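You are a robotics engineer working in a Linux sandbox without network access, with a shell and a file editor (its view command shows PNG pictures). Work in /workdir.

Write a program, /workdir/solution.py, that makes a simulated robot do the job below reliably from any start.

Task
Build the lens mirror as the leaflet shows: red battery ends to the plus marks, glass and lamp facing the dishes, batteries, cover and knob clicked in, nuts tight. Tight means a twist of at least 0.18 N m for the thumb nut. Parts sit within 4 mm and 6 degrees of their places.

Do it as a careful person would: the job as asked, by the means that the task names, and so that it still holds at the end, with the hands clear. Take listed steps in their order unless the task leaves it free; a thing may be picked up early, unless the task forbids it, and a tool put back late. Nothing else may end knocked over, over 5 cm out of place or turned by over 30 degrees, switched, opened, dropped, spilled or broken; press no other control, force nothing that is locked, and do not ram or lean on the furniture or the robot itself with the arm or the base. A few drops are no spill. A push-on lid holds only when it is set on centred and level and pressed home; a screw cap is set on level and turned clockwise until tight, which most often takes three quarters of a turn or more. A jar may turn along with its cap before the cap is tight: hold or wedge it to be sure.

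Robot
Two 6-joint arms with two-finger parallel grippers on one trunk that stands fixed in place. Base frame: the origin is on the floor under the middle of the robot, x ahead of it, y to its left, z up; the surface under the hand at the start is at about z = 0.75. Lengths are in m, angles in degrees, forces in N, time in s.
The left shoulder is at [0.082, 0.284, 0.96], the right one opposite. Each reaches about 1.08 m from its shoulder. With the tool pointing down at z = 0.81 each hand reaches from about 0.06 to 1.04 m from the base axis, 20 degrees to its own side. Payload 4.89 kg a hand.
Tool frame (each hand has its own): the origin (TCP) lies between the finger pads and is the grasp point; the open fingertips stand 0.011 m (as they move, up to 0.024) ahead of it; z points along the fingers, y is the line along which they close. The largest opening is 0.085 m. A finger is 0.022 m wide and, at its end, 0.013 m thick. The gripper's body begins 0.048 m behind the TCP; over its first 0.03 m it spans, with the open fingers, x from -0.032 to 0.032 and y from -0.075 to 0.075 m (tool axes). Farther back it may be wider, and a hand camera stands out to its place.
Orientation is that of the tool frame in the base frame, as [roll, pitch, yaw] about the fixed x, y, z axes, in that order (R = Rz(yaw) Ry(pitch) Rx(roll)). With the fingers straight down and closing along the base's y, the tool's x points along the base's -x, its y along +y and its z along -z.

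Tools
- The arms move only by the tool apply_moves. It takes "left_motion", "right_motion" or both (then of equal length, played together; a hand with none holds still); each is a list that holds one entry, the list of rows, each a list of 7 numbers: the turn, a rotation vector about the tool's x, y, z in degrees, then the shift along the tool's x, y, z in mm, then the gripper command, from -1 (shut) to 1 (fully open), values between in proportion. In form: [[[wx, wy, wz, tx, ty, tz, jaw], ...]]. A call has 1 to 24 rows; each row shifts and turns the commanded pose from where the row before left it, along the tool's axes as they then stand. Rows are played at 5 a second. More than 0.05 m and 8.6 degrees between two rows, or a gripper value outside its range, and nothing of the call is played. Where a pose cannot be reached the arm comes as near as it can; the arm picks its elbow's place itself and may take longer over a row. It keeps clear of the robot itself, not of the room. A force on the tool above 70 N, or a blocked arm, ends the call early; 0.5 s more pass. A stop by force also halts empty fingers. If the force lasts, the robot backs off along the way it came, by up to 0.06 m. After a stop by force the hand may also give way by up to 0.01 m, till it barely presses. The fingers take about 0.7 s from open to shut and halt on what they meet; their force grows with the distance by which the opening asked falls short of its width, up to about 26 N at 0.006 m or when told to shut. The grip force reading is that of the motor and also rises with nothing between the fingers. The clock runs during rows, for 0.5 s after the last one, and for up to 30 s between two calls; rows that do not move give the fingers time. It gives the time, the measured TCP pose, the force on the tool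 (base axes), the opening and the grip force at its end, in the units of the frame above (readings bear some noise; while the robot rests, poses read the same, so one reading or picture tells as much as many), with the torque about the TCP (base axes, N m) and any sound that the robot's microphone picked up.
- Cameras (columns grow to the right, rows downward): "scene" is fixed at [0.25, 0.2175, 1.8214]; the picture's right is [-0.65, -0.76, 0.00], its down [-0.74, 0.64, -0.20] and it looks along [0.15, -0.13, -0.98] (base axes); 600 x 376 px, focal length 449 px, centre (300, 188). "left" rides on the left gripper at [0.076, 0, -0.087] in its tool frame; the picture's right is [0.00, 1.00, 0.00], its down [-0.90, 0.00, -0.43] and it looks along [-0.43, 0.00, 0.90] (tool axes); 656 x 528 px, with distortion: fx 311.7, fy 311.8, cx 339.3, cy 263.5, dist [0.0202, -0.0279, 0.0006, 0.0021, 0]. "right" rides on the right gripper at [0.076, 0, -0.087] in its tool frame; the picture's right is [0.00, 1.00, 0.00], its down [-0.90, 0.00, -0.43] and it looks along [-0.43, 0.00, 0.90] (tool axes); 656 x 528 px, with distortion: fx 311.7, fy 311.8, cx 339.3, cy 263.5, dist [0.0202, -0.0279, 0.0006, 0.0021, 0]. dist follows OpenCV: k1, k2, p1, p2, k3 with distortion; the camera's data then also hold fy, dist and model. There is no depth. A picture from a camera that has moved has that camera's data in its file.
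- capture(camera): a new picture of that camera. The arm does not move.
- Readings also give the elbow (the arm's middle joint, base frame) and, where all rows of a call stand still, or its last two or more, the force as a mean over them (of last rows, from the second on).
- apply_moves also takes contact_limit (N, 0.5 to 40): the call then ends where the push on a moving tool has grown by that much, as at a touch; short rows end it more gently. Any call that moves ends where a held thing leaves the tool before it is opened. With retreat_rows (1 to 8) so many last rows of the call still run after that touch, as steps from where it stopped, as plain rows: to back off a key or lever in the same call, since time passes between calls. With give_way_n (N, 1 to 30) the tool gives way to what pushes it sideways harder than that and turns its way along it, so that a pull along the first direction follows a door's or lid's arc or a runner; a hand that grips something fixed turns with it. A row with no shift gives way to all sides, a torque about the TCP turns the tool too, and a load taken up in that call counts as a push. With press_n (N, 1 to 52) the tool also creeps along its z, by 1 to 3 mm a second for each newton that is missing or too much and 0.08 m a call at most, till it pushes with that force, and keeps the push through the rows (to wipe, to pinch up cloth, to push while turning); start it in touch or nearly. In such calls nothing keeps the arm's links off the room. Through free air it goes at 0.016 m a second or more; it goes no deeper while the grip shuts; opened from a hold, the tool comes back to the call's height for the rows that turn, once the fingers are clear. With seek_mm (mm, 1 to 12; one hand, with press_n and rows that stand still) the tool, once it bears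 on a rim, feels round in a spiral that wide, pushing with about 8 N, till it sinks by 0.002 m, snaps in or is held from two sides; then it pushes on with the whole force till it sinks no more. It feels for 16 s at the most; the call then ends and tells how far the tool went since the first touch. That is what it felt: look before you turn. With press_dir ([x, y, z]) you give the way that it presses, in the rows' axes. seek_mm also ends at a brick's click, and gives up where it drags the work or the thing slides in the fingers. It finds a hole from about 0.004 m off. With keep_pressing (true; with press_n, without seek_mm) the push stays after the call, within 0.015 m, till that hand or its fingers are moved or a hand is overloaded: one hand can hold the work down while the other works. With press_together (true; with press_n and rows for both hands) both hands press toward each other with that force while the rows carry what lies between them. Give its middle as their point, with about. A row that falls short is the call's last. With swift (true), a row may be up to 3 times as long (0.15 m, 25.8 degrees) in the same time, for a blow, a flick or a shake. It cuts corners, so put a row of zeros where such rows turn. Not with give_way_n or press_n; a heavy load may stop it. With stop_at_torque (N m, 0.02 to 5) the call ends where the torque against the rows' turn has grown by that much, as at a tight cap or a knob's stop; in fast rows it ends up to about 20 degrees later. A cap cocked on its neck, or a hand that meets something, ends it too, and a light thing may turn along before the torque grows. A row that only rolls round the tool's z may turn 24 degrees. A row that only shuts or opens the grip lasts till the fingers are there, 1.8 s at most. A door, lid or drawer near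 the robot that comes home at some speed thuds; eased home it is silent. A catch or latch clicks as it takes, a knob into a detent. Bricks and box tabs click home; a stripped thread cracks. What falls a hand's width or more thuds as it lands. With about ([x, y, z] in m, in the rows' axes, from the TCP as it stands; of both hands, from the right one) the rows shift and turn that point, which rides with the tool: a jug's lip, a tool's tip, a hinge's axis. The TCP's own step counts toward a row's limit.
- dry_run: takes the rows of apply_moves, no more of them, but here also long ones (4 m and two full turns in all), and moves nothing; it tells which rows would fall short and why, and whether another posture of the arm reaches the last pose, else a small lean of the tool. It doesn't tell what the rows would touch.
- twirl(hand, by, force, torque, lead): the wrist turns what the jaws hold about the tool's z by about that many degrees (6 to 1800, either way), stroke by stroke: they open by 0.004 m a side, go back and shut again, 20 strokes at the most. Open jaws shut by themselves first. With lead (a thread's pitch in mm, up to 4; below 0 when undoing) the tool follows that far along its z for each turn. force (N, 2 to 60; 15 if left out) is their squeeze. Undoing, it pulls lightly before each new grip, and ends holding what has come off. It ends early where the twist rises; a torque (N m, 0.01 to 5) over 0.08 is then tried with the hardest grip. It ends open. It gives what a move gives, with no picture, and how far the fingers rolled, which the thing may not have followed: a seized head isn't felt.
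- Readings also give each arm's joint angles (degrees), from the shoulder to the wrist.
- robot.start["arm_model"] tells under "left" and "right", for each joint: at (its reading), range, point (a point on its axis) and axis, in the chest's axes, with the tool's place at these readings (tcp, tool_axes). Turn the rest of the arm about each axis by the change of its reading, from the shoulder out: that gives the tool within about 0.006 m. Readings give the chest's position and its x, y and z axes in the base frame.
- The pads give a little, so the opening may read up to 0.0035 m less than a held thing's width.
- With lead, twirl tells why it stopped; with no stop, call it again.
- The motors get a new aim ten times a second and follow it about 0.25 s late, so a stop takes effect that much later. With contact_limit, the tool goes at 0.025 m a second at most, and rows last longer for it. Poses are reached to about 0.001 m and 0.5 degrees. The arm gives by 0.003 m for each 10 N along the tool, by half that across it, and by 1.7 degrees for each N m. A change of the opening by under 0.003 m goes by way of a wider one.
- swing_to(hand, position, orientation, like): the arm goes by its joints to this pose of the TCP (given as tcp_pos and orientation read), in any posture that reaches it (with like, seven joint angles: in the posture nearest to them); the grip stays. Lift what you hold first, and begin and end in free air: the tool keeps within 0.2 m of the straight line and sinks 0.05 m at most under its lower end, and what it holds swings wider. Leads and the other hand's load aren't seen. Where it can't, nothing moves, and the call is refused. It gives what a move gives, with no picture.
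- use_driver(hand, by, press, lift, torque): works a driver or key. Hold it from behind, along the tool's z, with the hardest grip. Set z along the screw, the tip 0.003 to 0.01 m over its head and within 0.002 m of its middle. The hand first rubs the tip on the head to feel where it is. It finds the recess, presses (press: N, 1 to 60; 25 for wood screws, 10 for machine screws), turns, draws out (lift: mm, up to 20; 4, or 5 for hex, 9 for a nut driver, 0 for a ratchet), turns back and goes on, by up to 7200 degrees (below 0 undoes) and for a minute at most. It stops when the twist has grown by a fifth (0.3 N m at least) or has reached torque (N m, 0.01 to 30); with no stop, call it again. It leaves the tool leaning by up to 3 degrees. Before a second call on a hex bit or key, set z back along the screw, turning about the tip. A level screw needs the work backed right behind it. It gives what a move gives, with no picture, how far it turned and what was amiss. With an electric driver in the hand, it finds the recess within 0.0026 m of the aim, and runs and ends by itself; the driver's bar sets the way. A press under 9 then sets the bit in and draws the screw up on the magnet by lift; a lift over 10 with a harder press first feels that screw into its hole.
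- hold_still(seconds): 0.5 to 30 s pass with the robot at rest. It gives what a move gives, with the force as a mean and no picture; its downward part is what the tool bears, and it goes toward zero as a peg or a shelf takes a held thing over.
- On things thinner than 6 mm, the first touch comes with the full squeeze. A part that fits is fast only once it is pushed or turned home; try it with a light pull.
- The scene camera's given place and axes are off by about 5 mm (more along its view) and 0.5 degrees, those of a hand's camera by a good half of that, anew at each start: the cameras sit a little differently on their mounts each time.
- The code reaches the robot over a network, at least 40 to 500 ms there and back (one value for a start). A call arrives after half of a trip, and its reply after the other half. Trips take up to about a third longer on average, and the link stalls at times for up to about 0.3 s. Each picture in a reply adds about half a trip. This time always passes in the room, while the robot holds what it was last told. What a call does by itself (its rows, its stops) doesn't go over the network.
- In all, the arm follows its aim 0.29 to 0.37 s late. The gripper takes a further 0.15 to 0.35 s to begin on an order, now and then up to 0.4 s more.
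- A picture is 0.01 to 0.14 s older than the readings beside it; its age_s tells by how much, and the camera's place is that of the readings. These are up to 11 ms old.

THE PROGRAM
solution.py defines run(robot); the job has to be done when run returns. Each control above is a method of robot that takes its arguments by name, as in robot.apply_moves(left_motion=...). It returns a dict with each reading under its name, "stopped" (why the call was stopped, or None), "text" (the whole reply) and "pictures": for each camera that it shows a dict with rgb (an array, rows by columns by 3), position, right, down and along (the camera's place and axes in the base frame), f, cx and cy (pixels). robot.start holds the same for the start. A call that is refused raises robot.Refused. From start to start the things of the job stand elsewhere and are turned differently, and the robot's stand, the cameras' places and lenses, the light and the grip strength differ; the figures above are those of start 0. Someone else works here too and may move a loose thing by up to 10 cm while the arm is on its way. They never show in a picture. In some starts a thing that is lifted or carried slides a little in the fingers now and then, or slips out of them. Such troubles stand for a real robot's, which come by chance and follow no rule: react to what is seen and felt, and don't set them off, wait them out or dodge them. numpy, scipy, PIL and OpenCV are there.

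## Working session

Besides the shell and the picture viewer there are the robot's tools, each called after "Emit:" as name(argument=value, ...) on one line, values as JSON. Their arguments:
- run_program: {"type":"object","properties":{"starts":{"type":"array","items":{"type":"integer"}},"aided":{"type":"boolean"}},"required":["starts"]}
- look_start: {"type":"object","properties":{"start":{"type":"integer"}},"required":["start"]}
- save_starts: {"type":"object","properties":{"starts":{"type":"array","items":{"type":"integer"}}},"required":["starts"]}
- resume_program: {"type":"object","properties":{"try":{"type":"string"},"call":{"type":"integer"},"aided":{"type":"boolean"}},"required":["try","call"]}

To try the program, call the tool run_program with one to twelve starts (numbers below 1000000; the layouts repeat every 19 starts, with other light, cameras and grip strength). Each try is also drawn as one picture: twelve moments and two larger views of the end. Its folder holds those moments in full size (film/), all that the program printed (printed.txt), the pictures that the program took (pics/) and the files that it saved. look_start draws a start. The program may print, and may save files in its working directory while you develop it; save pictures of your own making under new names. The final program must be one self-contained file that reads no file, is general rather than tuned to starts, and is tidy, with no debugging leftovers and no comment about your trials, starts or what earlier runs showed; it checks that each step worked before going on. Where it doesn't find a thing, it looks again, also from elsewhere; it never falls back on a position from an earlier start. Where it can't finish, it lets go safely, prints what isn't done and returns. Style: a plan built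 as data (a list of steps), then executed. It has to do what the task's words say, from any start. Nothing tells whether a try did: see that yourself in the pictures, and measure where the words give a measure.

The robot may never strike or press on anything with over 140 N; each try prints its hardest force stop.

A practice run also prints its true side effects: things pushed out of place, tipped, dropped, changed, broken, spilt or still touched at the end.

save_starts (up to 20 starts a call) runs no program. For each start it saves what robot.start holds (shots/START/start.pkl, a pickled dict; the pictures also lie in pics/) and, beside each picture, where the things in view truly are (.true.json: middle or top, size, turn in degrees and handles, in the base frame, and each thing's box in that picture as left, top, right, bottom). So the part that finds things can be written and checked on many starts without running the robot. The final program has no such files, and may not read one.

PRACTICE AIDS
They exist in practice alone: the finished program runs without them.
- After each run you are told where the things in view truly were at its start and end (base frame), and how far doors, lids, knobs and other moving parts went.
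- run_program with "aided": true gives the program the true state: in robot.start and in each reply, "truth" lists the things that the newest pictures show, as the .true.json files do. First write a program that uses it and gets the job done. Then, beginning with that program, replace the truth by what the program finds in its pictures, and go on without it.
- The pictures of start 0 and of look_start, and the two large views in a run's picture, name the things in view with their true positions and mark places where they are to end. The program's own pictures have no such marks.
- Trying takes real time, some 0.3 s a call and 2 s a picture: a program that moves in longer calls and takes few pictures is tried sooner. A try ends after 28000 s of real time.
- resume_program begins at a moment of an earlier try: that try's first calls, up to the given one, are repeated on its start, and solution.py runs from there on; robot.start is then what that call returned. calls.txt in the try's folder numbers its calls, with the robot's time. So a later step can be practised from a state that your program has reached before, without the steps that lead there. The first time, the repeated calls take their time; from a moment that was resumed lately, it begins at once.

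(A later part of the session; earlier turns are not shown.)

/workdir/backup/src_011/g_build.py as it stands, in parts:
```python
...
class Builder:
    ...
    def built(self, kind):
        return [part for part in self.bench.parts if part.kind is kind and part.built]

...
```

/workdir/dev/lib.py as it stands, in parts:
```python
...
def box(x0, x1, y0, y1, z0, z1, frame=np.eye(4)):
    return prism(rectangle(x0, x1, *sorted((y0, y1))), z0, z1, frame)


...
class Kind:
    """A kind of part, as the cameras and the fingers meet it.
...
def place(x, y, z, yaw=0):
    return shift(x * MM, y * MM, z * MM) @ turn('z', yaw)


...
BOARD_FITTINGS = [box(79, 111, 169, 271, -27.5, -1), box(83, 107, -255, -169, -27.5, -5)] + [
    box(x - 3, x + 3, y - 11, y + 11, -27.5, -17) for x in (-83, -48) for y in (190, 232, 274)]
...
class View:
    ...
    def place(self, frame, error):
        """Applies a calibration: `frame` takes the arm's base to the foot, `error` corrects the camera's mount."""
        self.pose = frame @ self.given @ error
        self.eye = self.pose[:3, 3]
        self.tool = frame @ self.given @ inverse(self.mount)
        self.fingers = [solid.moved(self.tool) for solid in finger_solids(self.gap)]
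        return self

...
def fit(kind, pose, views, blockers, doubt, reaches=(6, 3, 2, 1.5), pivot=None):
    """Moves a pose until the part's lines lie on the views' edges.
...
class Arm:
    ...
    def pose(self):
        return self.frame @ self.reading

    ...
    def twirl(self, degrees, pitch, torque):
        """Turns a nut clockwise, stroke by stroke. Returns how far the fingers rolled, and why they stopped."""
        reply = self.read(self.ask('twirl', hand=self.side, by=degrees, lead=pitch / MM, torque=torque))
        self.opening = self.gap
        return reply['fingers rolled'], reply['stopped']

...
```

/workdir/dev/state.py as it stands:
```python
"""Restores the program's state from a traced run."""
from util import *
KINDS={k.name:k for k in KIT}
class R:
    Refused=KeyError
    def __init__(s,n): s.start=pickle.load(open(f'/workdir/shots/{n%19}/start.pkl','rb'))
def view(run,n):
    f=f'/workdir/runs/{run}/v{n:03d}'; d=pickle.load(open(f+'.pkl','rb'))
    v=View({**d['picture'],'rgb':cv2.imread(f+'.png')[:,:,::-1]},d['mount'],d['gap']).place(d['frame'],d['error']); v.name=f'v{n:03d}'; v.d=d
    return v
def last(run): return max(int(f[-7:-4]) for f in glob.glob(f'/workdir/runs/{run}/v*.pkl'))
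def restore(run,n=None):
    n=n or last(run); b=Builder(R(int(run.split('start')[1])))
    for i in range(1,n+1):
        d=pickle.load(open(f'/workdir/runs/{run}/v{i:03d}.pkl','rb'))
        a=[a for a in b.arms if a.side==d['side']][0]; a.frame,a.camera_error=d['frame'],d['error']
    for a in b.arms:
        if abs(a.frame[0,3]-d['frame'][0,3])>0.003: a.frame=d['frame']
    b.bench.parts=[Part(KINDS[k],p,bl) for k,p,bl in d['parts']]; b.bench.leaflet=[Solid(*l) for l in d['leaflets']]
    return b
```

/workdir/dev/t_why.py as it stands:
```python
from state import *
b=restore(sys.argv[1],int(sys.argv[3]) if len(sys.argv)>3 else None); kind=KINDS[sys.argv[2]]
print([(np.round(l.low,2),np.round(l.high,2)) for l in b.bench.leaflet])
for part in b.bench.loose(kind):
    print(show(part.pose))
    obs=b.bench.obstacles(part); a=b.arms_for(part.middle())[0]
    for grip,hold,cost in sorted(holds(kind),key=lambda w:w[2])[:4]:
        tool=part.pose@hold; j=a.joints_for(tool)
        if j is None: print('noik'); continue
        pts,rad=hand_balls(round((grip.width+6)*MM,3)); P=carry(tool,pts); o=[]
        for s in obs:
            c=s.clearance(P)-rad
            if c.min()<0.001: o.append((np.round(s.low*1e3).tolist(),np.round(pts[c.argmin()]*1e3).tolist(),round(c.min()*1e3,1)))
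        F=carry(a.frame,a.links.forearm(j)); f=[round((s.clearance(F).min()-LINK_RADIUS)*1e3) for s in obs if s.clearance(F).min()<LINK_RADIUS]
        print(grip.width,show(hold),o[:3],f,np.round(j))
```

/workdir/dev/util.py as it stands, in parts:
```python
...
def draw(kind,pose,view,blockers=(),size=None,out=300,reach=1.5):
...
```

```bash
cd /workdir
f(){ cut -c1-${1:-230}; }; echo "-- 1 battery"; grep -B5 "TROUBLE.*met" runs/012_start1/trace.txt | grep -v "apply 3" | f; grep -B14 "TROUBLE.*met" runs/012_start1/trace.txt | grep -E "GRASP|FIT" | f; echo "-- 1 bar"; awk '/STEP lamp bar/{c++} c==1' runs/012_start1/trace.txt | awk '{k=$3} k!=p{print} {p=k}' | head -5 | f 260; echo "-- 3 battery"; grep -B14 "TROUBLE.*come up" runs/012_start3/trace.txt | grep -v "apply 3" | f; echo "-- 18 mirror"; grep -B28 "TROUBLE.*sit right" runs/012_start18/trace.txt | grep -E "FIT m|height|HOLD" | f
```

```text
-- 1 battery
[117 234]    . l apply 11 {'contact_limit': 6} [-100.7, 253.8, 9.0] [179.9, -12.0, -172.5] f [-0.2, -0.1, 1.0] tz -0.01 gap 0.0265 ['stopped in row 11 (left hand): TOUCH']
[118 237]    . l apply 10 {'contact_limit': 12} [-100.6, 255.2, 54.5] [179.9, -12.0, -172.5] f [-0.6, -0.5, 0.3] tz 0.0 gap 0.0265 
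[118 237] TROUBLE <run_path>.Trouble: the fingers met something on their way to the battery
[107 207]   FIT battery ['v022', 'v023'] 2 [80, 77] [72, 42] 0.73 [34.0,-0.0,-12.0] [-0.0,-0.2,-0.1] moved [-1.0,-0.0,0.5] [-0.0,-0.2,-0.1] est-true [-0.6, 0.4, 0.5] tilt 78 yaw -90.0
[111 225]  GRASP left True part [-91.5,256.4,-20.4] [0.0,0.4,-172.6] hold [9.3,-0.0,23.8] [180.0,-12.0,-0.0] 0.026000000000000002 7.0
[112 225]   FIT battery ['v024'] 2 [91] [83] 0.91 [-91.8,256.2,-20.3] [-0.0,0.1,-172.5] moved [-0.3,-0.2,0.1] [-0.0,0.4,0.1] est-true [0.6, 0.6, 0.2] tilt 33 yaw 98.0
-- 1 bar
[518 984] STEP lamp bar
[518 984] TROUBLE <run_path>.Trouble: the fingers have no room at the lamp bar
-- 3 battery
[115 248]   FIT battery ['v024'] 2 [94] [91] 0.97 [29.1,205.5,-20.8] [0.0,-0.1,171.5] moved [-0.2,0.1,0.0] [0.1,0.6,0.2] est-true [0.5, -0.1, -0.3] tilt 11 yaw 81.0
[120 259]    . l apply 12 {'contact_limit': 6} [16.5, 208.1, 1.5] [-179.9, 0.0, 171.4] f [0.0, -0.6, -0.4] tz -0.01 gap 0.0266 
[125 268]    . l apply 1  [17.3, 207.4, 1.6] [-179.9, 0.0, 171.9] f [0.6, -0.6, -0.6] tz -0.01 gap 0.014 
[126 270]    . l apply 7 {'contact_limit': 12} [16.6, 206.2, 30.9] [-179.9, 0.0, 172.0] f [0.0, -0.1, 0.4] tz -0.01 gap 0.0 
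[127 272]    . l apply 1  [16.6, 206.2, 30.9] [-179.9, 0.0, 171.9] f [0.7, -0.4, -0.4] tz 0.02 gap 0.0261 
[128 275]    . l apply 10 {'contact_limit': 12} [17.0, 206.3, 76.0] [-179.9, 0.0, 171.9] f [-0.2, -0.6, -1.0] tz -0.03 gap 0.0261 
[128 275] TROUBLE <run_path>.Trouble: the battery did not come up with the fingers
-- 18 mirror
[477 896]   FIT mirror ['v069'] 0.3 [140] [48] 0.34 [-3.4,-0.8,172.2] [0.3,-0.3,0.1] moved [0.0,-1.3,-0.1] [-0.0,0.1,0.3] est-true [1.0, -0.4, 18.7] tilt 0 yaw -90.0
[477 896]   FIT mirror ['v069'] 0.3 [141] [101] 0.72 [-3.5,0.9,160.3] [0.4,-0.6,-0.6] moved [-0.0,0.4,-11.9] [0.0,-0.1,-0.4] est-true [0.9, 1.3, 6.8] tilt 0 yaw -90.0
[477 896]   HOLD [0.2,-0.4,63.0] [179.9,0.0,-89.6] frame [473.4,-120.5,783.5] [-0.0,0.0,0.0]
[479 898]   FIT mirror ['v070'] 0.3 [140] [104] 0.74 [-3.7,0.5,155.9] [-0.1,-0.1,0.3] moved [0.0,-0.1,-0.1] [-0.0,0.0,0.0] est-true [0.7, 0.9, 6.4] tilt 0 yaw -89.0
[479 898]   FIT mirror ['v070'] 0.3 [137] [109] 0.8 [-3.7,-0.3,152.8] [-0.1,-0.2,0.3] moved [-0.0,-0.9,-3.2] [0.0,-0.1,0.1] est-true [0.7, 0.1, 3.3] tilt 0 yaw -89.0
[479 898]   HOLD [0.2,-0.3,63.1] [179.9,0.0,-89.6] frame [473.4,-120.5,783.5] [-0.0,0.0,0.0]
[481 903]   height 72.37
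[483 912]   height 6.47
[484 914]   height 6.47
[494 930]   FIT mirror ['v071', 'v072'] 2 [79, 122] [62, 66] 0.64 [-2.3,2.0,82.6] [-0.1,-0.7,1.4] moved [1.9,1.2,0.8] [-0.1,-0.5,1.2] est-true [2.1, 2.4, 7.1] tilt 0 yaw -89.0
```

```bash
cd /workdir/dev; python t_why.py 012_start1 "lamp bar" | cut -c1-260; awk '/STEP right post/{p=1} /STEP left post/{p=0} p' ../runs/012_start3/trace.txt | grep -E "GRASP|TROUBLE|left the|HOLD|height|STOCK|  post" | cut -c1-250; cd ..; awk '/STEP right post/{p=1} p' runs/012_start3/trace.txt | grep "pic v" | head -8 | awk '{printf "%s ",$4}'
```

```text
[(array([ 0.23, -0.21, -0.04]), array([0.48, 0.31, 0.25]))]
[397 840]  GRASP left True part [94.9,254.8,-24.2] [-0.1,0.0,0.0] hold [-0.0,-0.0,154.9] [-180.0,0.0,-90.0] 0.032 0.4
[411 866]    . l apply 24  [192.2, 72.7, 170.3] [-179.9, 0.3, -167.7] f [0.4, 1.5, -0.9] tz 0.03 top 18 gap 0.0001 ['stopped in row 14 (left hand): the held thing left the tool; the commanded pose is now the measured one']
[411 866] TROUBLE <run_path>.Trouble: the left hand was stopped on its way (stopped in row 14 (left hand): the held thing left the tool; the commanded pose is now the measured one)
[423 886] STOCK 1 13
[423 886]      post [94.9,185.0,-24.7] [-0.0,-0.0,0.5]
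[423 886]      post [94.6,185.6,-24.2] [-0.1,0.0,179.1]
[426 897]  GRASP left True part [94.6,185.6,-24.2] [-0.1,0.0,179.1] hold [0.0,2.7,156.6] [-180.0,-12.0,-90.0] 0.032 2.5
[441 926]   HOLD [0.1,3.2,156.6] [179.9,-12.2,-90.0] frame [374.0,28.7,784.6] [0.0,0.0,-0.1]
[445 932]   HOLD [0.1,3.1,156.7] [179.9,-11.8,-90.1] frame [374.0,28.7,784.6] [0.0,0.0,-0.1]
[450 940]   HOLD [0.1,3.1,156.8] [179.9,-12.0,-90.1] frame [374.0,28.7,784.6] [0.0,0.0,-0.1]
[455 951]   height 13.66
[457 956]   height -0.64
[457 956]   height -0.64
v058 v059 v060 v061 v062 v063 v064 v065 
```

```bash
cd /workdir/dev; n=$(awk '/STEP lamp bar/{exit} /pic v/{l=$4} END{print substr(l,2)+0}' ../runs/012_start1/trace.txt); python t_why.py 012_start1 "lamp bar" $n | cut -c1-300; python - <<'E'
from state import *
ims=[cv2.resize(cv2.imread(f'/workdir/runs/012_start3/v{n:03d}.png'),None,fx=0.7,fy=0.7,interpolation=cv2.INTER_AREA) for n in (59,60,61)]
v=view('012_start1',24); b=restore('012_start1',24); im=v.pixels[:,:,::-1].copy()
K=Kind('f',[(s,'dark') for s in BOARD_FITTINGS[2:]])
ims2=[]
for run,n in (('012_start1',24),('012_start3',24),('012_start3',25)):
    v=view(run,n); ims2.append(cv2.resize(draw(K,np.eye(4),v,out=459),(459,370)))
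cv2.imwrite('/workdir/tmp/a.png',np.vstack([np.hstack([i[:370,:459] for i in ims]),np.hstack(ims2)]))
E
```

```text
[(array([ 0.23, -0.21, -0.04]), array([0.48, 0.31, 0.25]))]
[  32.2 -330.3  -23.9] [  0.1 -13.8  96.3]Traceback (most recent call last):
  File "/workdir/dev/t_why.py", line 6, in <module>
    obs=b.bench.obstacles(part); a=b.arms_for(part.middle())[0]
                                   ^^^^^^^^^^
AttributeError: 'Builder' object has no attribute 'arms_for'
```

View /workdir/tmp/a.png

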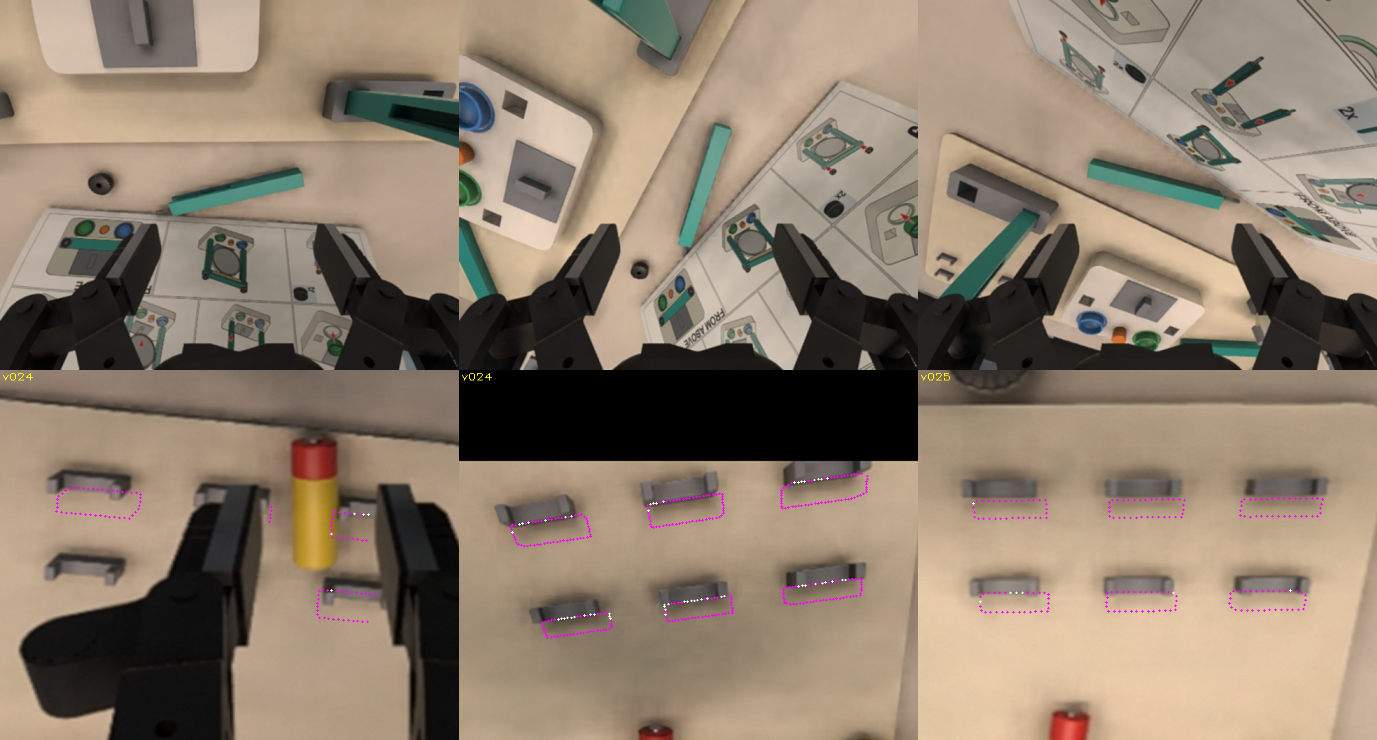

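```bash
cd /workdir/dev; sed -i 's/b.arms_for(part.middle())\[0\]/b.arms[int(part.middle()[1]<0)]/' t_why.py t_why2.py; n=$(awk '/STEP lamp bar/{exit} /pic v/{l=$4} END{print substr(l,2)+0}' ../runs/012_start1/trace.txt); python t_why.py 012_start1 "lamp bar" $n | cut -c1-300; python - <<'E'
from state import *
V=[view('012_start3',n) for n in (24,25,26,27)]+[view('012_start1',24)]
for x in (-89,-54):
  for y in (188,230,272):
    K=Kind('f',[(box(-2,2,-11,11,0,6),'dark')]); f=fit(K,place(x,y,-27.5),V,[],(4,4,0.1,0,0,0),(8,5,3,2)); print(np.round(f.pose[:3,3]*1e3,1),f.matched.sum(),f.seen.sum(),end=' | ')
E
grep -h "FIT lamp" ../runs/012_start1/trace.txt | head -3 | cut -c1-250
```

```text
[(array([ 0.23, -0.21, -0.04]), array([0.48, 0.31, 0.25]))]
[  32.2 -330.3  -23.9] [  0.1 -13.8  96.3]
30 [-2.  -0.  20.2] [-180.    0.  -90.] [([-1000.0, -1500.0, -100.0], [11.0, 31.0, 23.0], np.float64(-0.6))] [] [-13.   9. 146. 151.  77. 160.]
30 [-2.   0.  20.2] [180.   0.  90.] [([-1000.0, -1500.0, -100.0], [-11.0, -31.0, 23.0], np.float64(-0.6))] [] [-13.   9. 146. 151.  77. -20.]
30 [-2.  15.  20.2] [-180.    0.  -90.] [([-1000.0, -1500.0, -100.0], [11.0, 31.0, 23.0], np.float64(-0.6))] [] [-14.   8. 149. 151.  77. 159.]
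30 [ -2.  -15.   20.2] [180.   0.  90.] [([-1000.0, -1500.0, -100.0], [-11.0, -31.0, 23.0], np.float64(-0.6))] [] [-12.  11. 144. 151.  77. -19.]
[-89.  187.1 -27.5] 85 162 | [-89.  230.7 -27.5] 75 125 | [-89.  274.8 -27.5] 79 121 | [-52.9 187.1 -27.5] 59 115 | [-52.9 230.7 -27.5] 59 114 | [-53.2 274.9 -27.5] 68 144 | [128 252]   FIT lamp bar ['v025', 'v026', 'v027'] 2 [0, 0, 0] [0, 0, 0] 0.0 [32.2,-330.3,-23.9] [0.1,-13.8,96.3] moved [0.0,0.0,0.0] [0.0,0.0,-0.0] est-true [0.8, 0.3, 0.1] tilt 14 yaw 6.0
```

```bash
cd /workdir/dev; cat > t_slides.py <<'E'
import sys,glob,re,numpy as np
for f in sorted(sum([glob.glob(f'/workdir/runs/{r}_start*/trace.txt') for r in sys.argv[1:]],[])):
    out=[]; hold=None; n=0
    for l in open(f):
        if ' GRASP' in l: hold=np.array(eval(re.search(r'hold (\[.*?\]) ',l)[1])); ang=np.array(eval(re.search(r'hold \[.*?\] (\[.*?\])',l)[1]))
        if 'LIFTED' in l: n+=1; kind=l.split('LIFTED ')[1].strip()
        if ' HOLD' in l:
            h=np.array(eval(re.search(r'HOLD (\[.*?\]) ',l)[1])); a=np.array(eval(re.search(r'HOLD \[.*?\] (\[.*?\])',l)[1]))
            da=np.abs((a-ang+180)%360-180).max()
            if np.linalg.norm(h-hold)>2.2 or da>3: out.append(f'{n}:{kind} slid {np.round(h-hold,0).astype(int).tolist()} {da:.0f}deg')
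            hold,ang=h,a
        if 'TROUBLE' in l and ('left the tool' in l or 'slipped' in l or 'come up' in l): out.append(f'{n}:{kind} DROP')
    if out: print(f.split('/')[3],n,out)
E
python t_slides.py 012; grep -B3 "left the tool.*\]$" ../runs/012_start4/trace.txt ../runs/012_start12/trace.txt -h | grep -E "apply 2|apply 1[0-9]" | cut -c1-150; grep -h -A1 "STOCK" ../runs/012_start4/trace.txt | head -0; for s in 4 12; do grep -E "GRASP" ../runs/012_start$s/trace.txt | head -4 | cut -c1-150; done
```

```text
012_start1 10 ['5:knob slid [3, 0, 1] 8deg']
012_start12 15 ['2:battery DROP', '4:battery slid [0, 1, 2] 4deg']
012_start18 15 ['11:mirror slid [0, 0, 12] 0deg', '12:mirror slid [0, 4, 5] 0deg', '15:nut slid [2, 0, -1] 6deg']
012_start3 9 ['1:battery DROP', '8:post DROP']
012_start4 16 ['1:battery DROP', '3:battery DROP', '14:lamp bar slid [0, 0, 4] 0deg', '15:nut slid [2, 0, 0] 4deg']
012_start6 13 ['5:knob slid [2, 0, 1] 8deg']
[83 156]    . l apply 18  [-19.9, 273.9, 41.1] [179.7, -0.3, -121.6] f [0.4, 0.5, -0.3] tz 0.0 top 19 gap 0.0 ['stopped in row 8 (left hand): the held
[156 298]    . l apply 21  [-6.5, 266.9, 46.3] [-179.9, 24.1, 167.1] f [-1.0, 0.6, 0.3] tz -0.01 top 19 gap 0.0 ['stopped in row 10 (left hand): the h
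[125 221]    . l apply 23  [-14.0, 116.2, 46.3] [179.8, -9.8, 148.9] f [-1.1, 1.1, 1.6] tz 0.0 top 19 gap 0.0 ['stopped in row 16 (left hand): the hel
[69 134]  GRASP left True part [-34.2,335.4,-26.2] [-0.0,0.5,71.4] hold [-0.0,0.0,20.6] [180.0,0.0,180.0] 0.026000000000000002 7.1
[99 194]  GRASP left True part [-37.2,337.8,-26.1] [0.0,0.5,63.1] hold [-0.0,0.0,20.6] [180.0,0.0,180.0] 0.026000000000000002 10.8
[142 276]  GRASP left True part [109.7,333.1,-25.9] [-0.0,0.7,-18.5] hold [-17.3,0.0,24.5] [180.0,24.0,180.0] 0.026000000000000002 7.7
[172 337]  GRASP left True part [180.3,263.3,-26.5] [-0.0,0.3,98.8] hold [19.7,0.0,22.4] [180.0,-36.0,180.0] 0.026000000000000002 11.2
[62 118]  GRASP left True part [-34.9,328.2,-23.6] [0.0,7.4,60.8] hold [2.7,0.0,22.3] [180.0,-12.0,180.0] 0.026000000000000002 13.4
[111 200]  GRASP left True part [9.5,331.6,-23.5] [0.0,-7.4,-98.3] hold [2.7,0.0,22.3] [180.0,-12.0,180.0] 0.026000000000000002 4.7
[142 267]  GRASP left True part [-26.6,213.4,-20.3] [-0.0,0.3,-61.6] hold [-11.3,0.0,24.5] [180.0,-24.0,-0.0] 0.02 16.1
[188 359]  GRASP left False part [70.3,320.1,-25.8] [-0.0,1.5,-8.6] hold [0.0,9.8,19.7] [-180.0,-24.0,-90.0] 0.062 10.4
```

```bash
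cd /workdir; grep -h "out of reach" runs/012*/trace.txt | sed 's/f \[.*gap//' | cut -c1-250; grep -c DRY runs/012*/trace.txt | tr '\n' ' ' | sed 's/runs.012_//g; s/.trace.txt//g'; grep -h "END" runs/012*/trace.txt | awk '{printf "%s/%s ",$5,$7}'; grep -h "pic v" runs/012*/trace.txt | awk '$4>"v020"{print $7}' | sort -n | awk '{a[NR]=$1} END{print "drift",a[int(NR*.5)],a[int(NR*.95)],a[NR]}'; grep -h "seek_mm" runs/012*/trace.txt | wc -l
```

```text
[589 1200]    . l apply 24  [-120.2, 300.2, 135.2] [-179.9, -0.1, -89.9]  0.0848 ["left hand out of reach, approached as far as the arm can: row 20 (row 20: the arm would meet the robot's body; short by 0.007 m and 0.0 degrees)"]
[696 1393]    . l apply 18  [-114.0, 307.8, 127.2] [-180.0, 0.0, -76.7]  0.0848 ["left hand out of reach, approached as far as the arm can: row 12 (row 12: the arm would meet the robot's body; short by 0.004 m and 6.0 degrees)"]
[896 1722]    . r apply 18  [-154.3, -319.1, 132.0] [180.0, -0.3, 149.6]  0.0848 ["right hand out of reach, approached as far as the arm can: row 14 (row 14: the arm would meet the robot's body; short by 0.003 m and 0.0 degrees)"]
[898 1724]    . r apply 11  [-153.3, -321.1, 132.8] [-180.0, -0.2, 150.1]  0.0848 ["right hand out of reach, approached as far as the arm can: row 1 (row 1: the arm would meet the robot's body; short by 0.011 m and 1.0 degrees)"]
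start1:9 start10:0 start12:0 start13:0 start14:0 start18:0 start2:6 start3:78 start4:0 start5:3 start6:0 start9:0 92/263 101/130 102/166 99/150 102/142 105/145 101/143 242/183 109/156 95/124 95/129 111/166 drift 0.28 0.51 0.94
5
```

```bash
cd /workdir && ls && wc -l src/*.py dev/*.py && cat src/a_geometry.py src/b1_parts.py
```

```text
backup
dev
pics
runs
shots
solution.py
src
start0
tmp
   183 src/a_geometry.py
   118 src/b1_parts.py
    47 src/b2_hand.py
   227 src/c_vision.py
   176 src/d_search.py
   195 src/e_arm.py
   200 src/f_bench.py
   592 src/g_build.py
     5 dev/build.py
    50 dev/calib0.py
     5 dev/ed.py
    14 dev/exp1.py
    33 dev/exp2.py
    40 dev/exp3.py
    54 dev/exp4.py
    43 dev/exp5.py
    21 dev/exp6.py
    18 dev/exp7.py
    52 dev/explib.py
    75 dev/explib2.py
    61 dev/fake.py
  1738 dev/lib.py
    26 dev/meas1.py
    15 dev/mont.py
    15 dev/sets.py
    15 dev/sheet.py
    20 dev/state.py
    12 dev/t_arms.py
    11 dev/t_cal.py
    15 dev/t_cal2.py
    30 dev/t_cal3.py
    16 dev/t_cal4.py
    20 dev/t_dims.py
    57 dev/t_dims2.py
    12 dev/t_dims3.py
    10 dev/t_dis.py
    16 dev/t_drift.py
    18 dev/t_find.py
    12 dev/t_hand.py
    14 dev/t_lay.py
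    16 dev/t_miss.py
     9 dev/t_park.py
     5 dev/t_seat.py
    13 dev/t_slides.py
    15 dev/t_why.py
    25 dev/t_why2.py
     7 dev/t_x.py
    25 dev/tight.py
    81 dev/trace.py
    25 dev/util.py
    42 dev/vis0.py
  4544 total
"""Builds the lens mirror of the leaflet with a two-armed robot.

The hand cameras are calibrated on the mirror's foot, every part is found by fitting its model to the edges in
several pictures, and the steps of PLAN are then carried out and checked one after the other.
"""
import dataclasses
import functools
import heapq
import itertools
from dataclasses import dataclass, field
from typing import Callable

import cv2
import numpy as np
from scipy import ndimage
from scipy.optimize import least_squares
from scipy.spatial.transform import Rotation

MM = 0.001
UP = np.array([0.0, 0.0, 1.0])


# ---------------------------------------------------------------------------------------------------------------
# Poses (4 x 4 matrices) and convex solids
# ---------------------------------------------------------------------------------------------------------------

def shift(x=0.0, y=0.0, z=0.0):
    pose = np.eye(4)
    pose[:3, 3] = x, y, z
    return pose


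def turned(vector):
    """The turn by a rotation vector, in radians."""
    pose = np.eye(4)
    pose[:3, :3] = cv2.Rodrigues(np.asarray(vector, float))[0]
    return pose


def turn(axis, degrees):
    return turned(np.radians(degrees) * np.eye(3)['xyz'.index(axis)])


def turn_vector(pose):
    return Rotation.from_matrix(pose[:3, :3]).as_rotvec()


def at(position, pose):
    """The orientation of a pose, put at another position."""
    pose = pose.copy()
    pose[:3, 3] = position
    return pose


def with_axes(position, axes):
    """The pose at a position whose x, y and z axes are, as nearly as can be, the given ones."""
    return at(position, turned(Rotation.from_matrix(np.transpose(axes)).as_rotvec()))


def inverse(pose):
    return at(-pose[:3, :3].T @ pose[:3, 3], at(0.0, pose).T)


def carry(pose, points):
    return points @ pose[:3, :3].T + pose[:3, 3]


def unit(vectors):
    return vectors / (np.linalg.norm(vectors, axis=-1, keepdims=True) + 1e-12)


def angle_between(a, b):
    return float(np.degrees(np.arccos(np.clip(unit(a) @ unit(b), -1.0, 1.0))))


def distance(a, b):
    return float(np.linalg.norm(a[:3, 3] - b[:3, 3]))


def heading(pose):
    """The direction of a pose's x axis seen from above, in degrees."""
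    return float(np.degrees(np.arctan2(pose[1, 0] - pose[0, 1], pose[0, 0] + pose[1, 1])))


def apart(a, b):
    """The angle between two poses, in degrees."""
    return float(np.degrees(np.linalg.norm(turn_vector(inverse(a) @ b))))


def raised(pose, height):
    return shift(z=height) @ pose


def sweep(start, goal, shares, spin=None, bend=0.0):
    """Poses on the way from start to goal, turning by `spin` degrees about the vertical and bulging by a vector."""
    spin = heading(goal @ inverse(start)) if spin is None else spin
    rest = turn_vector(inverse(start) @ turn('z', -spin) @ goal)
    return [at(start[:3, 3] + share * ((goal - start)[:3, 3] + 4 * (1 - share) * bend),
               turn('z', share * spin) @ start @ turned(share * rest)) for share in shares]


def circle(radius, x=0.0, y=0.0, sides=40):
    angles = np.linspace(0.0, 2 * np.pi, sides, endpoint=False)
    return np.c_[x + radius * np.cos(angles), y + radius * np.sin(angles)]


def rectangle(x0, x1, y0, y1, radius=0.0):
    corners = np.array([(x1 - radius, y1 - radius), (x0 + radius, y1 - radius),
                        (x0 + radius, y0 + radius), (x1 - radius, y0 + radius)], float)
    if not radius:
        return corners
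    arcs = np.radians(90 * np.arange(4)[:, None] + np.linspace(0, 90, 4))
    return (corners[:, None] + radius * np.stack([np.cos(arcs), np.sin(arcs)], -1)).reshape(-1, 2)


def loop(outline, z, frame=np.eye(4)):
    """An outline in mm at the height z of a frame, as points in m."""
    return carry(frame, np.c_[outline, np.full(len(outline), z)] * MM)


class Solid:
    """A convex body: its corners, and its faces as rows of outward normal and offset."""

    def __init__(self, corners, faces):
        self.corners, self.faces = corners, faces
        self.low, self.high = corners.min(0), corners.max(0)

    def moved(self, pose):
        normals = self.faces[:, :3] @ pose[:3, :3].T
        return Solid(carry(pose, self.corners), np.c_[normals, self.faces[:, 3] + normals @ pose[:3, 3]])

    def clearance(self, points):
        """How far the points are outside, at least."""
        return (points @ self.faces[:, :3].T - self.faces[:, 3]).max(-1)

    def hides(self, eye, points, margin=0.0):
        """Which of the points the body, grown by a margin, hides from the eye."""
        outside = self.faces[:, :3] @ eye - self.faces[:, 3] - margin
        rate = (points - eye) @ self.faces[:, :3].T
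        crossing = -outside / np.where(np.abs(rate) < 1e-12, 1e-12, rate)
        enter = np.where(rate < 0, crossing, 0.0).max(1)
        leave = np.where(rate >= 0, crossing, 1.0).min(1)
        return enter < np.minimum(leave, 1.0)

    def skin(self, spacing):
        """Points on the surface, about that far apart."""
        low, high = np.split(self.corners, 2)
        rim = np.r_[0, np.cumsum(np.linalg.norm(np.roll(low, -1, 0) - low, axis=1))]
        stops = np.linspace(0, rim[-1], int(np.ceil(rim[-1] / spacing)), endpoint=False)
        ring = np.stack([np.interp(stops, rim, np.r_[column, column[0]]) for column in low.T], 1)
        ring = np.r_[ring, low] if len(low) == 4 else ring
        rise, middle = high[0] - low[0], low.mean(0)
        walls = [ring + share * rise for share in np.linspace(0, 1, int(np.ceil(np.linalg.norm(rise) / spacing)) + 1)]
        shares = np.arange(0, 1, spacing / np.linalg.norm(ring - middle, axis=1).max())[1:]
        lid = np.vstack([middle] + [middle + share * (ring[::2] - middle) for share in shares])
        return np.vstack(walls + [lid, lid + rise])


def prism(outline, z0, z1, frame=np.eye(4)):
    """A convex outline in mm, drawn out from z0 to z1 along the z axis of a frame."""
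    sides = np.roll(outline, -1, 0) - outline
    normals = unit(np.c_[sides[:, 1], -sides[:, 0]])
    walls = np.c_[normals, np.zeros(len(outline)), (normals * outline).sum(1) * MM]
    faces = np.r_[walls, [[0, 0, 1, z1 * MM], [0, 0, -1, -z0 * MM]]]
    return Solid(np.r_[loop(outline, z0), loop(outline, z1)], faces).moved(frame)


def box(x0, x1, y0, y1, z0, z1, frame=np.eye(4)):
    return prism(rectangle(x0, x1, *sorted((y0, y1))), z0, z1, frame)


def clearances(points, radii, solids, limit):
    """How far a set of balls keeps from each solid that it comes nearer to than a limit."""
    lows, highs = points - (radii[:, None] + limit), points + (radii[:, None] + limit)
    low, high = lows.min(0), highs.max(0)
    found = []
    for solid in solids:
        if (solid.low < high).all() and (solid.high > low).all():
            near = ((highs > solid.low) & (lows < solid.high)).all(1)
            found.append((solid.clearance(points[near]) - radii[near]).min(initial=limit))
    return np.array([gap for gap in found if gap < limit])


# ---------------------------------------------------------------------------------------------------------------
# The kit. Sizes are in mm; each part's frame lies as the foot's does once the part is built in: x points from
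# the dishes to the batteries, z up, and the foot's origin is the middle of its top.
# ---------------------------------------------------------------------------------------------------------------

ALONG_X = turn('y', 90)
ALONG_Y = turn('x', -90)
HALF_TURN = turn('z', 180)
SPINS = tuple(turn('z', angle) for angle in range(0, 360, 15))
BOARD_TOP, TABLE_TOP = -27.5 * MM, -33.5 * MM


@dataclass
class Grip:
    """A way to hold a part from above, closing along its y (or its x), with the fingertips at the height `tips`."""
    width: float
    tips: float
    along_x: bool = False
    middle: float = 0.0
    slides: tuple = (0,)
    leans: tuple = (0, 12, -12, 24, -24, 36, -36, 48, -48)
    builds: bool = True


@dataclass(eq=False)
class Kind:
    """A kind of part, as the cameras and the fingers meet it.

    body: its solids, each with the tone (see View.tone) in which it stands out, or None if it does not.
    marks: closed lines on it, each with the tone that is stronger inside of it.
    grips: the ways to hold it. Those that do not build only serve to lay it somewhere else.
    twins: the turns about z that leave it the same.
    rolls: whether it is round about x.
    tell: a point and the tone that it has, which tell the part from itself turned round.
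    racks: the places in which it stands on the board, if it does not lie about.
    """
    name: str
    body: list
    marks: list = field(default_factory=list)
    grips: list = field(default_factory=list)
    twins: tuple = (np.eye(4),)
    rolls: bool = False
    tell: tuple = ()
    racks: tuple = ()

    def solids(self, pose):
        return [solid.moved(pose) for solid, _ in self.body]

    def corners(self, pose=np.eye(4)):
        return carry(pose, np.vstack([solid.corners for solid, _ in self.body]))

    def skin(self):
        return np.vstack([solid.skin(6 * MM) for solid, _ in self.body])

    def upright(self, pose):
        """The same pose, with the z axis of a part that rolls turned as far up as it goes."""
        return pose @ turn('x', np.degrees(np.arctan2(-pose[2, 1], pose[2, 2]))) if self.rolls else pose


def place(x, y, z, yaw=0):
    return shift(x * MM, y * MM, z * MM) @ turn('z', yaw)


def dish(colour):
    return Kind(f'{colour} dish', [(prism(circle(18.7), -7.6, 7.4), colour)], [(loop(circle(16.6), 7.4), 'dark')],
                [Grip(38, -0.5)], SPINS)


FOOT = Kind('foot', [(prism(rectangle(-69, 69, -92, 92, 14), -27.5, 0), None)],
            [(loop(circle(23.4, -42, 48), 0), 'blue'), (loop(circle(23.4, -42, -48), 0), 'teal'),
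             (loop(rectangle(-14.3, 6.3, 62.7, 81.3), 0), 'dark'),
             (loop(rectangle(-14.3, 6.3, -81.3, -62.7), 0), 'dark'),
             (loop(rectangle(7.9, 62, -37.1, 37.1), 0), 'dark')])
BATTERY = Kind('battery', [(prism(circle(6.8, sides=32), -24, 24, ALONG_X), 'warm')],
               [(loop(circle(6.85, sides=32), 11.7, ALONG_X), 'any')],
               [Grip(14, -3.5, slides=(0, 6, -6, 12, -12)),
                Grip(50, -3.5, along_x=True, slides=(0, 6, -6), builds=False)],
               rolls=True, tell=((18, 0, 0), 'red'))
COVER = Kind('cover', [(box(-30, 30, -40, 40, 2.3, 4), 'grey'), (box(-15, 15, -5.5, 5.5, 4, 15.2), None),
                       (box(-26, 26, -36, 36, 0, 2.3), None)],
             [(loop(rectangle(-14.7, 14.7, -5.3, 5.3), 15.2), 'light')],
             [Grip(12, 6.5), Grip(30, 6.5, along_x=True)], (np.eye(4), HALF_TURN))
KNOB = Kind('knob', [(prism(circle(10.9), -7.2, 6.4), 'warm')], [], [Grip(22, -3.5)], SPINS)
BLUE_DISH, GREEN_DISH = dish('blue'), dish('green')
POST = Kind('post', [(prism(rectangle(-10, 10, -9, 9, 1.8), 0, 161.5), 'teal'),
                     (prism(circle(3, 0, 4, 12), 161.5, 187), None)],
            [(loop(rectangle(-4.5, 4.5, -161.5, -85), -9, ALONG_Y), 'dark')],
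            [Grip(20, 131, along_x=True, leans=(0, 12, -12))],
            racks=(place(95, 185, -23.5), place(95, 255, -23.5)))
MIRROR = Kind('mirror', [(prism(circle(59.4, sides=72), -5.8, 5.8, ALONG_X), 'any'),
                         (box(-4, 4, 59.4, 70, -10.4, 10.4), 'dark'), (box(-4, 4, -70, -59.4, -10.4, 10.4), 'dark')],
              [(loop(circle(54, sides=72), -5.8, ALONG_X), 'any')],
              [Grip(12, 27, along_x=True, leans=(0, 12, -12))], racks=(place(95, -212, 35.7),))
BAR = Kind('lamp bar', [(prism(rectangle(-13, 13, -88, 88, 6), -6.8, 6.7), 'teal'),
                        (box(-16.8, -13, -57.2, 57.2, -5, 4.4), 'light')],
           [(loop(circle(4.3, 0, y), 6.7), 'dark') for y in (-76, 76)],
           [Grip(30, -3, along_x=True, middle=-2, slides=(0, 15, -15, 30, -30)),
            Grip(30, -3, along_x=True, middle=-2, slides=(45, -45), builds=False)],
           tell=((-15, 0, 2), 'warm'))
NUT = Kind('nut', [(prism(circle(12.8), -3, 6.4), 'dark'), (prism(circle(8, sides=16), -7, -3), None)],
           [(loop(circle(3.2), 6.4), 'dark')], [Grip(25.5, -3.5)], SPINS)

BOARD = box(-118, 138, -308, 308, -33.5, -27.5)
TABLE = box(-1000, 1000, -1500, 1500, -100, -33.5)
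LEAFLET_AT_NEAREST = box(0, 20, -400, 400, 0, 310, place(200, 0, -33.5) @ turn('y', 26))
KNOB_SHAFT = prism(circle(3, -42, 0, 12), 0, 10)
BOARD_FITTINGS = [box(79, 111, 169, 271, -27.5, -1), box(83, 107, -255, -169, -27.5, -5)] + [
    box(x - 3, x + 3, y - 11, y + 11, -27.5, -17) for x in (-83, -48) for y in (190, 232, 274)]


def ground(points):
    """The height of the foot, the board or the table under the points."""
    over = [((points[..., :2] > solid.low[:2]) & (points[..., :2] < solid.high[:2])).all(-1)
            for solid in (FOOT.body[0][0], BOARD)]
    return np.select(over, [0.0, BOARD_TOP], TABLE_TOP)
```

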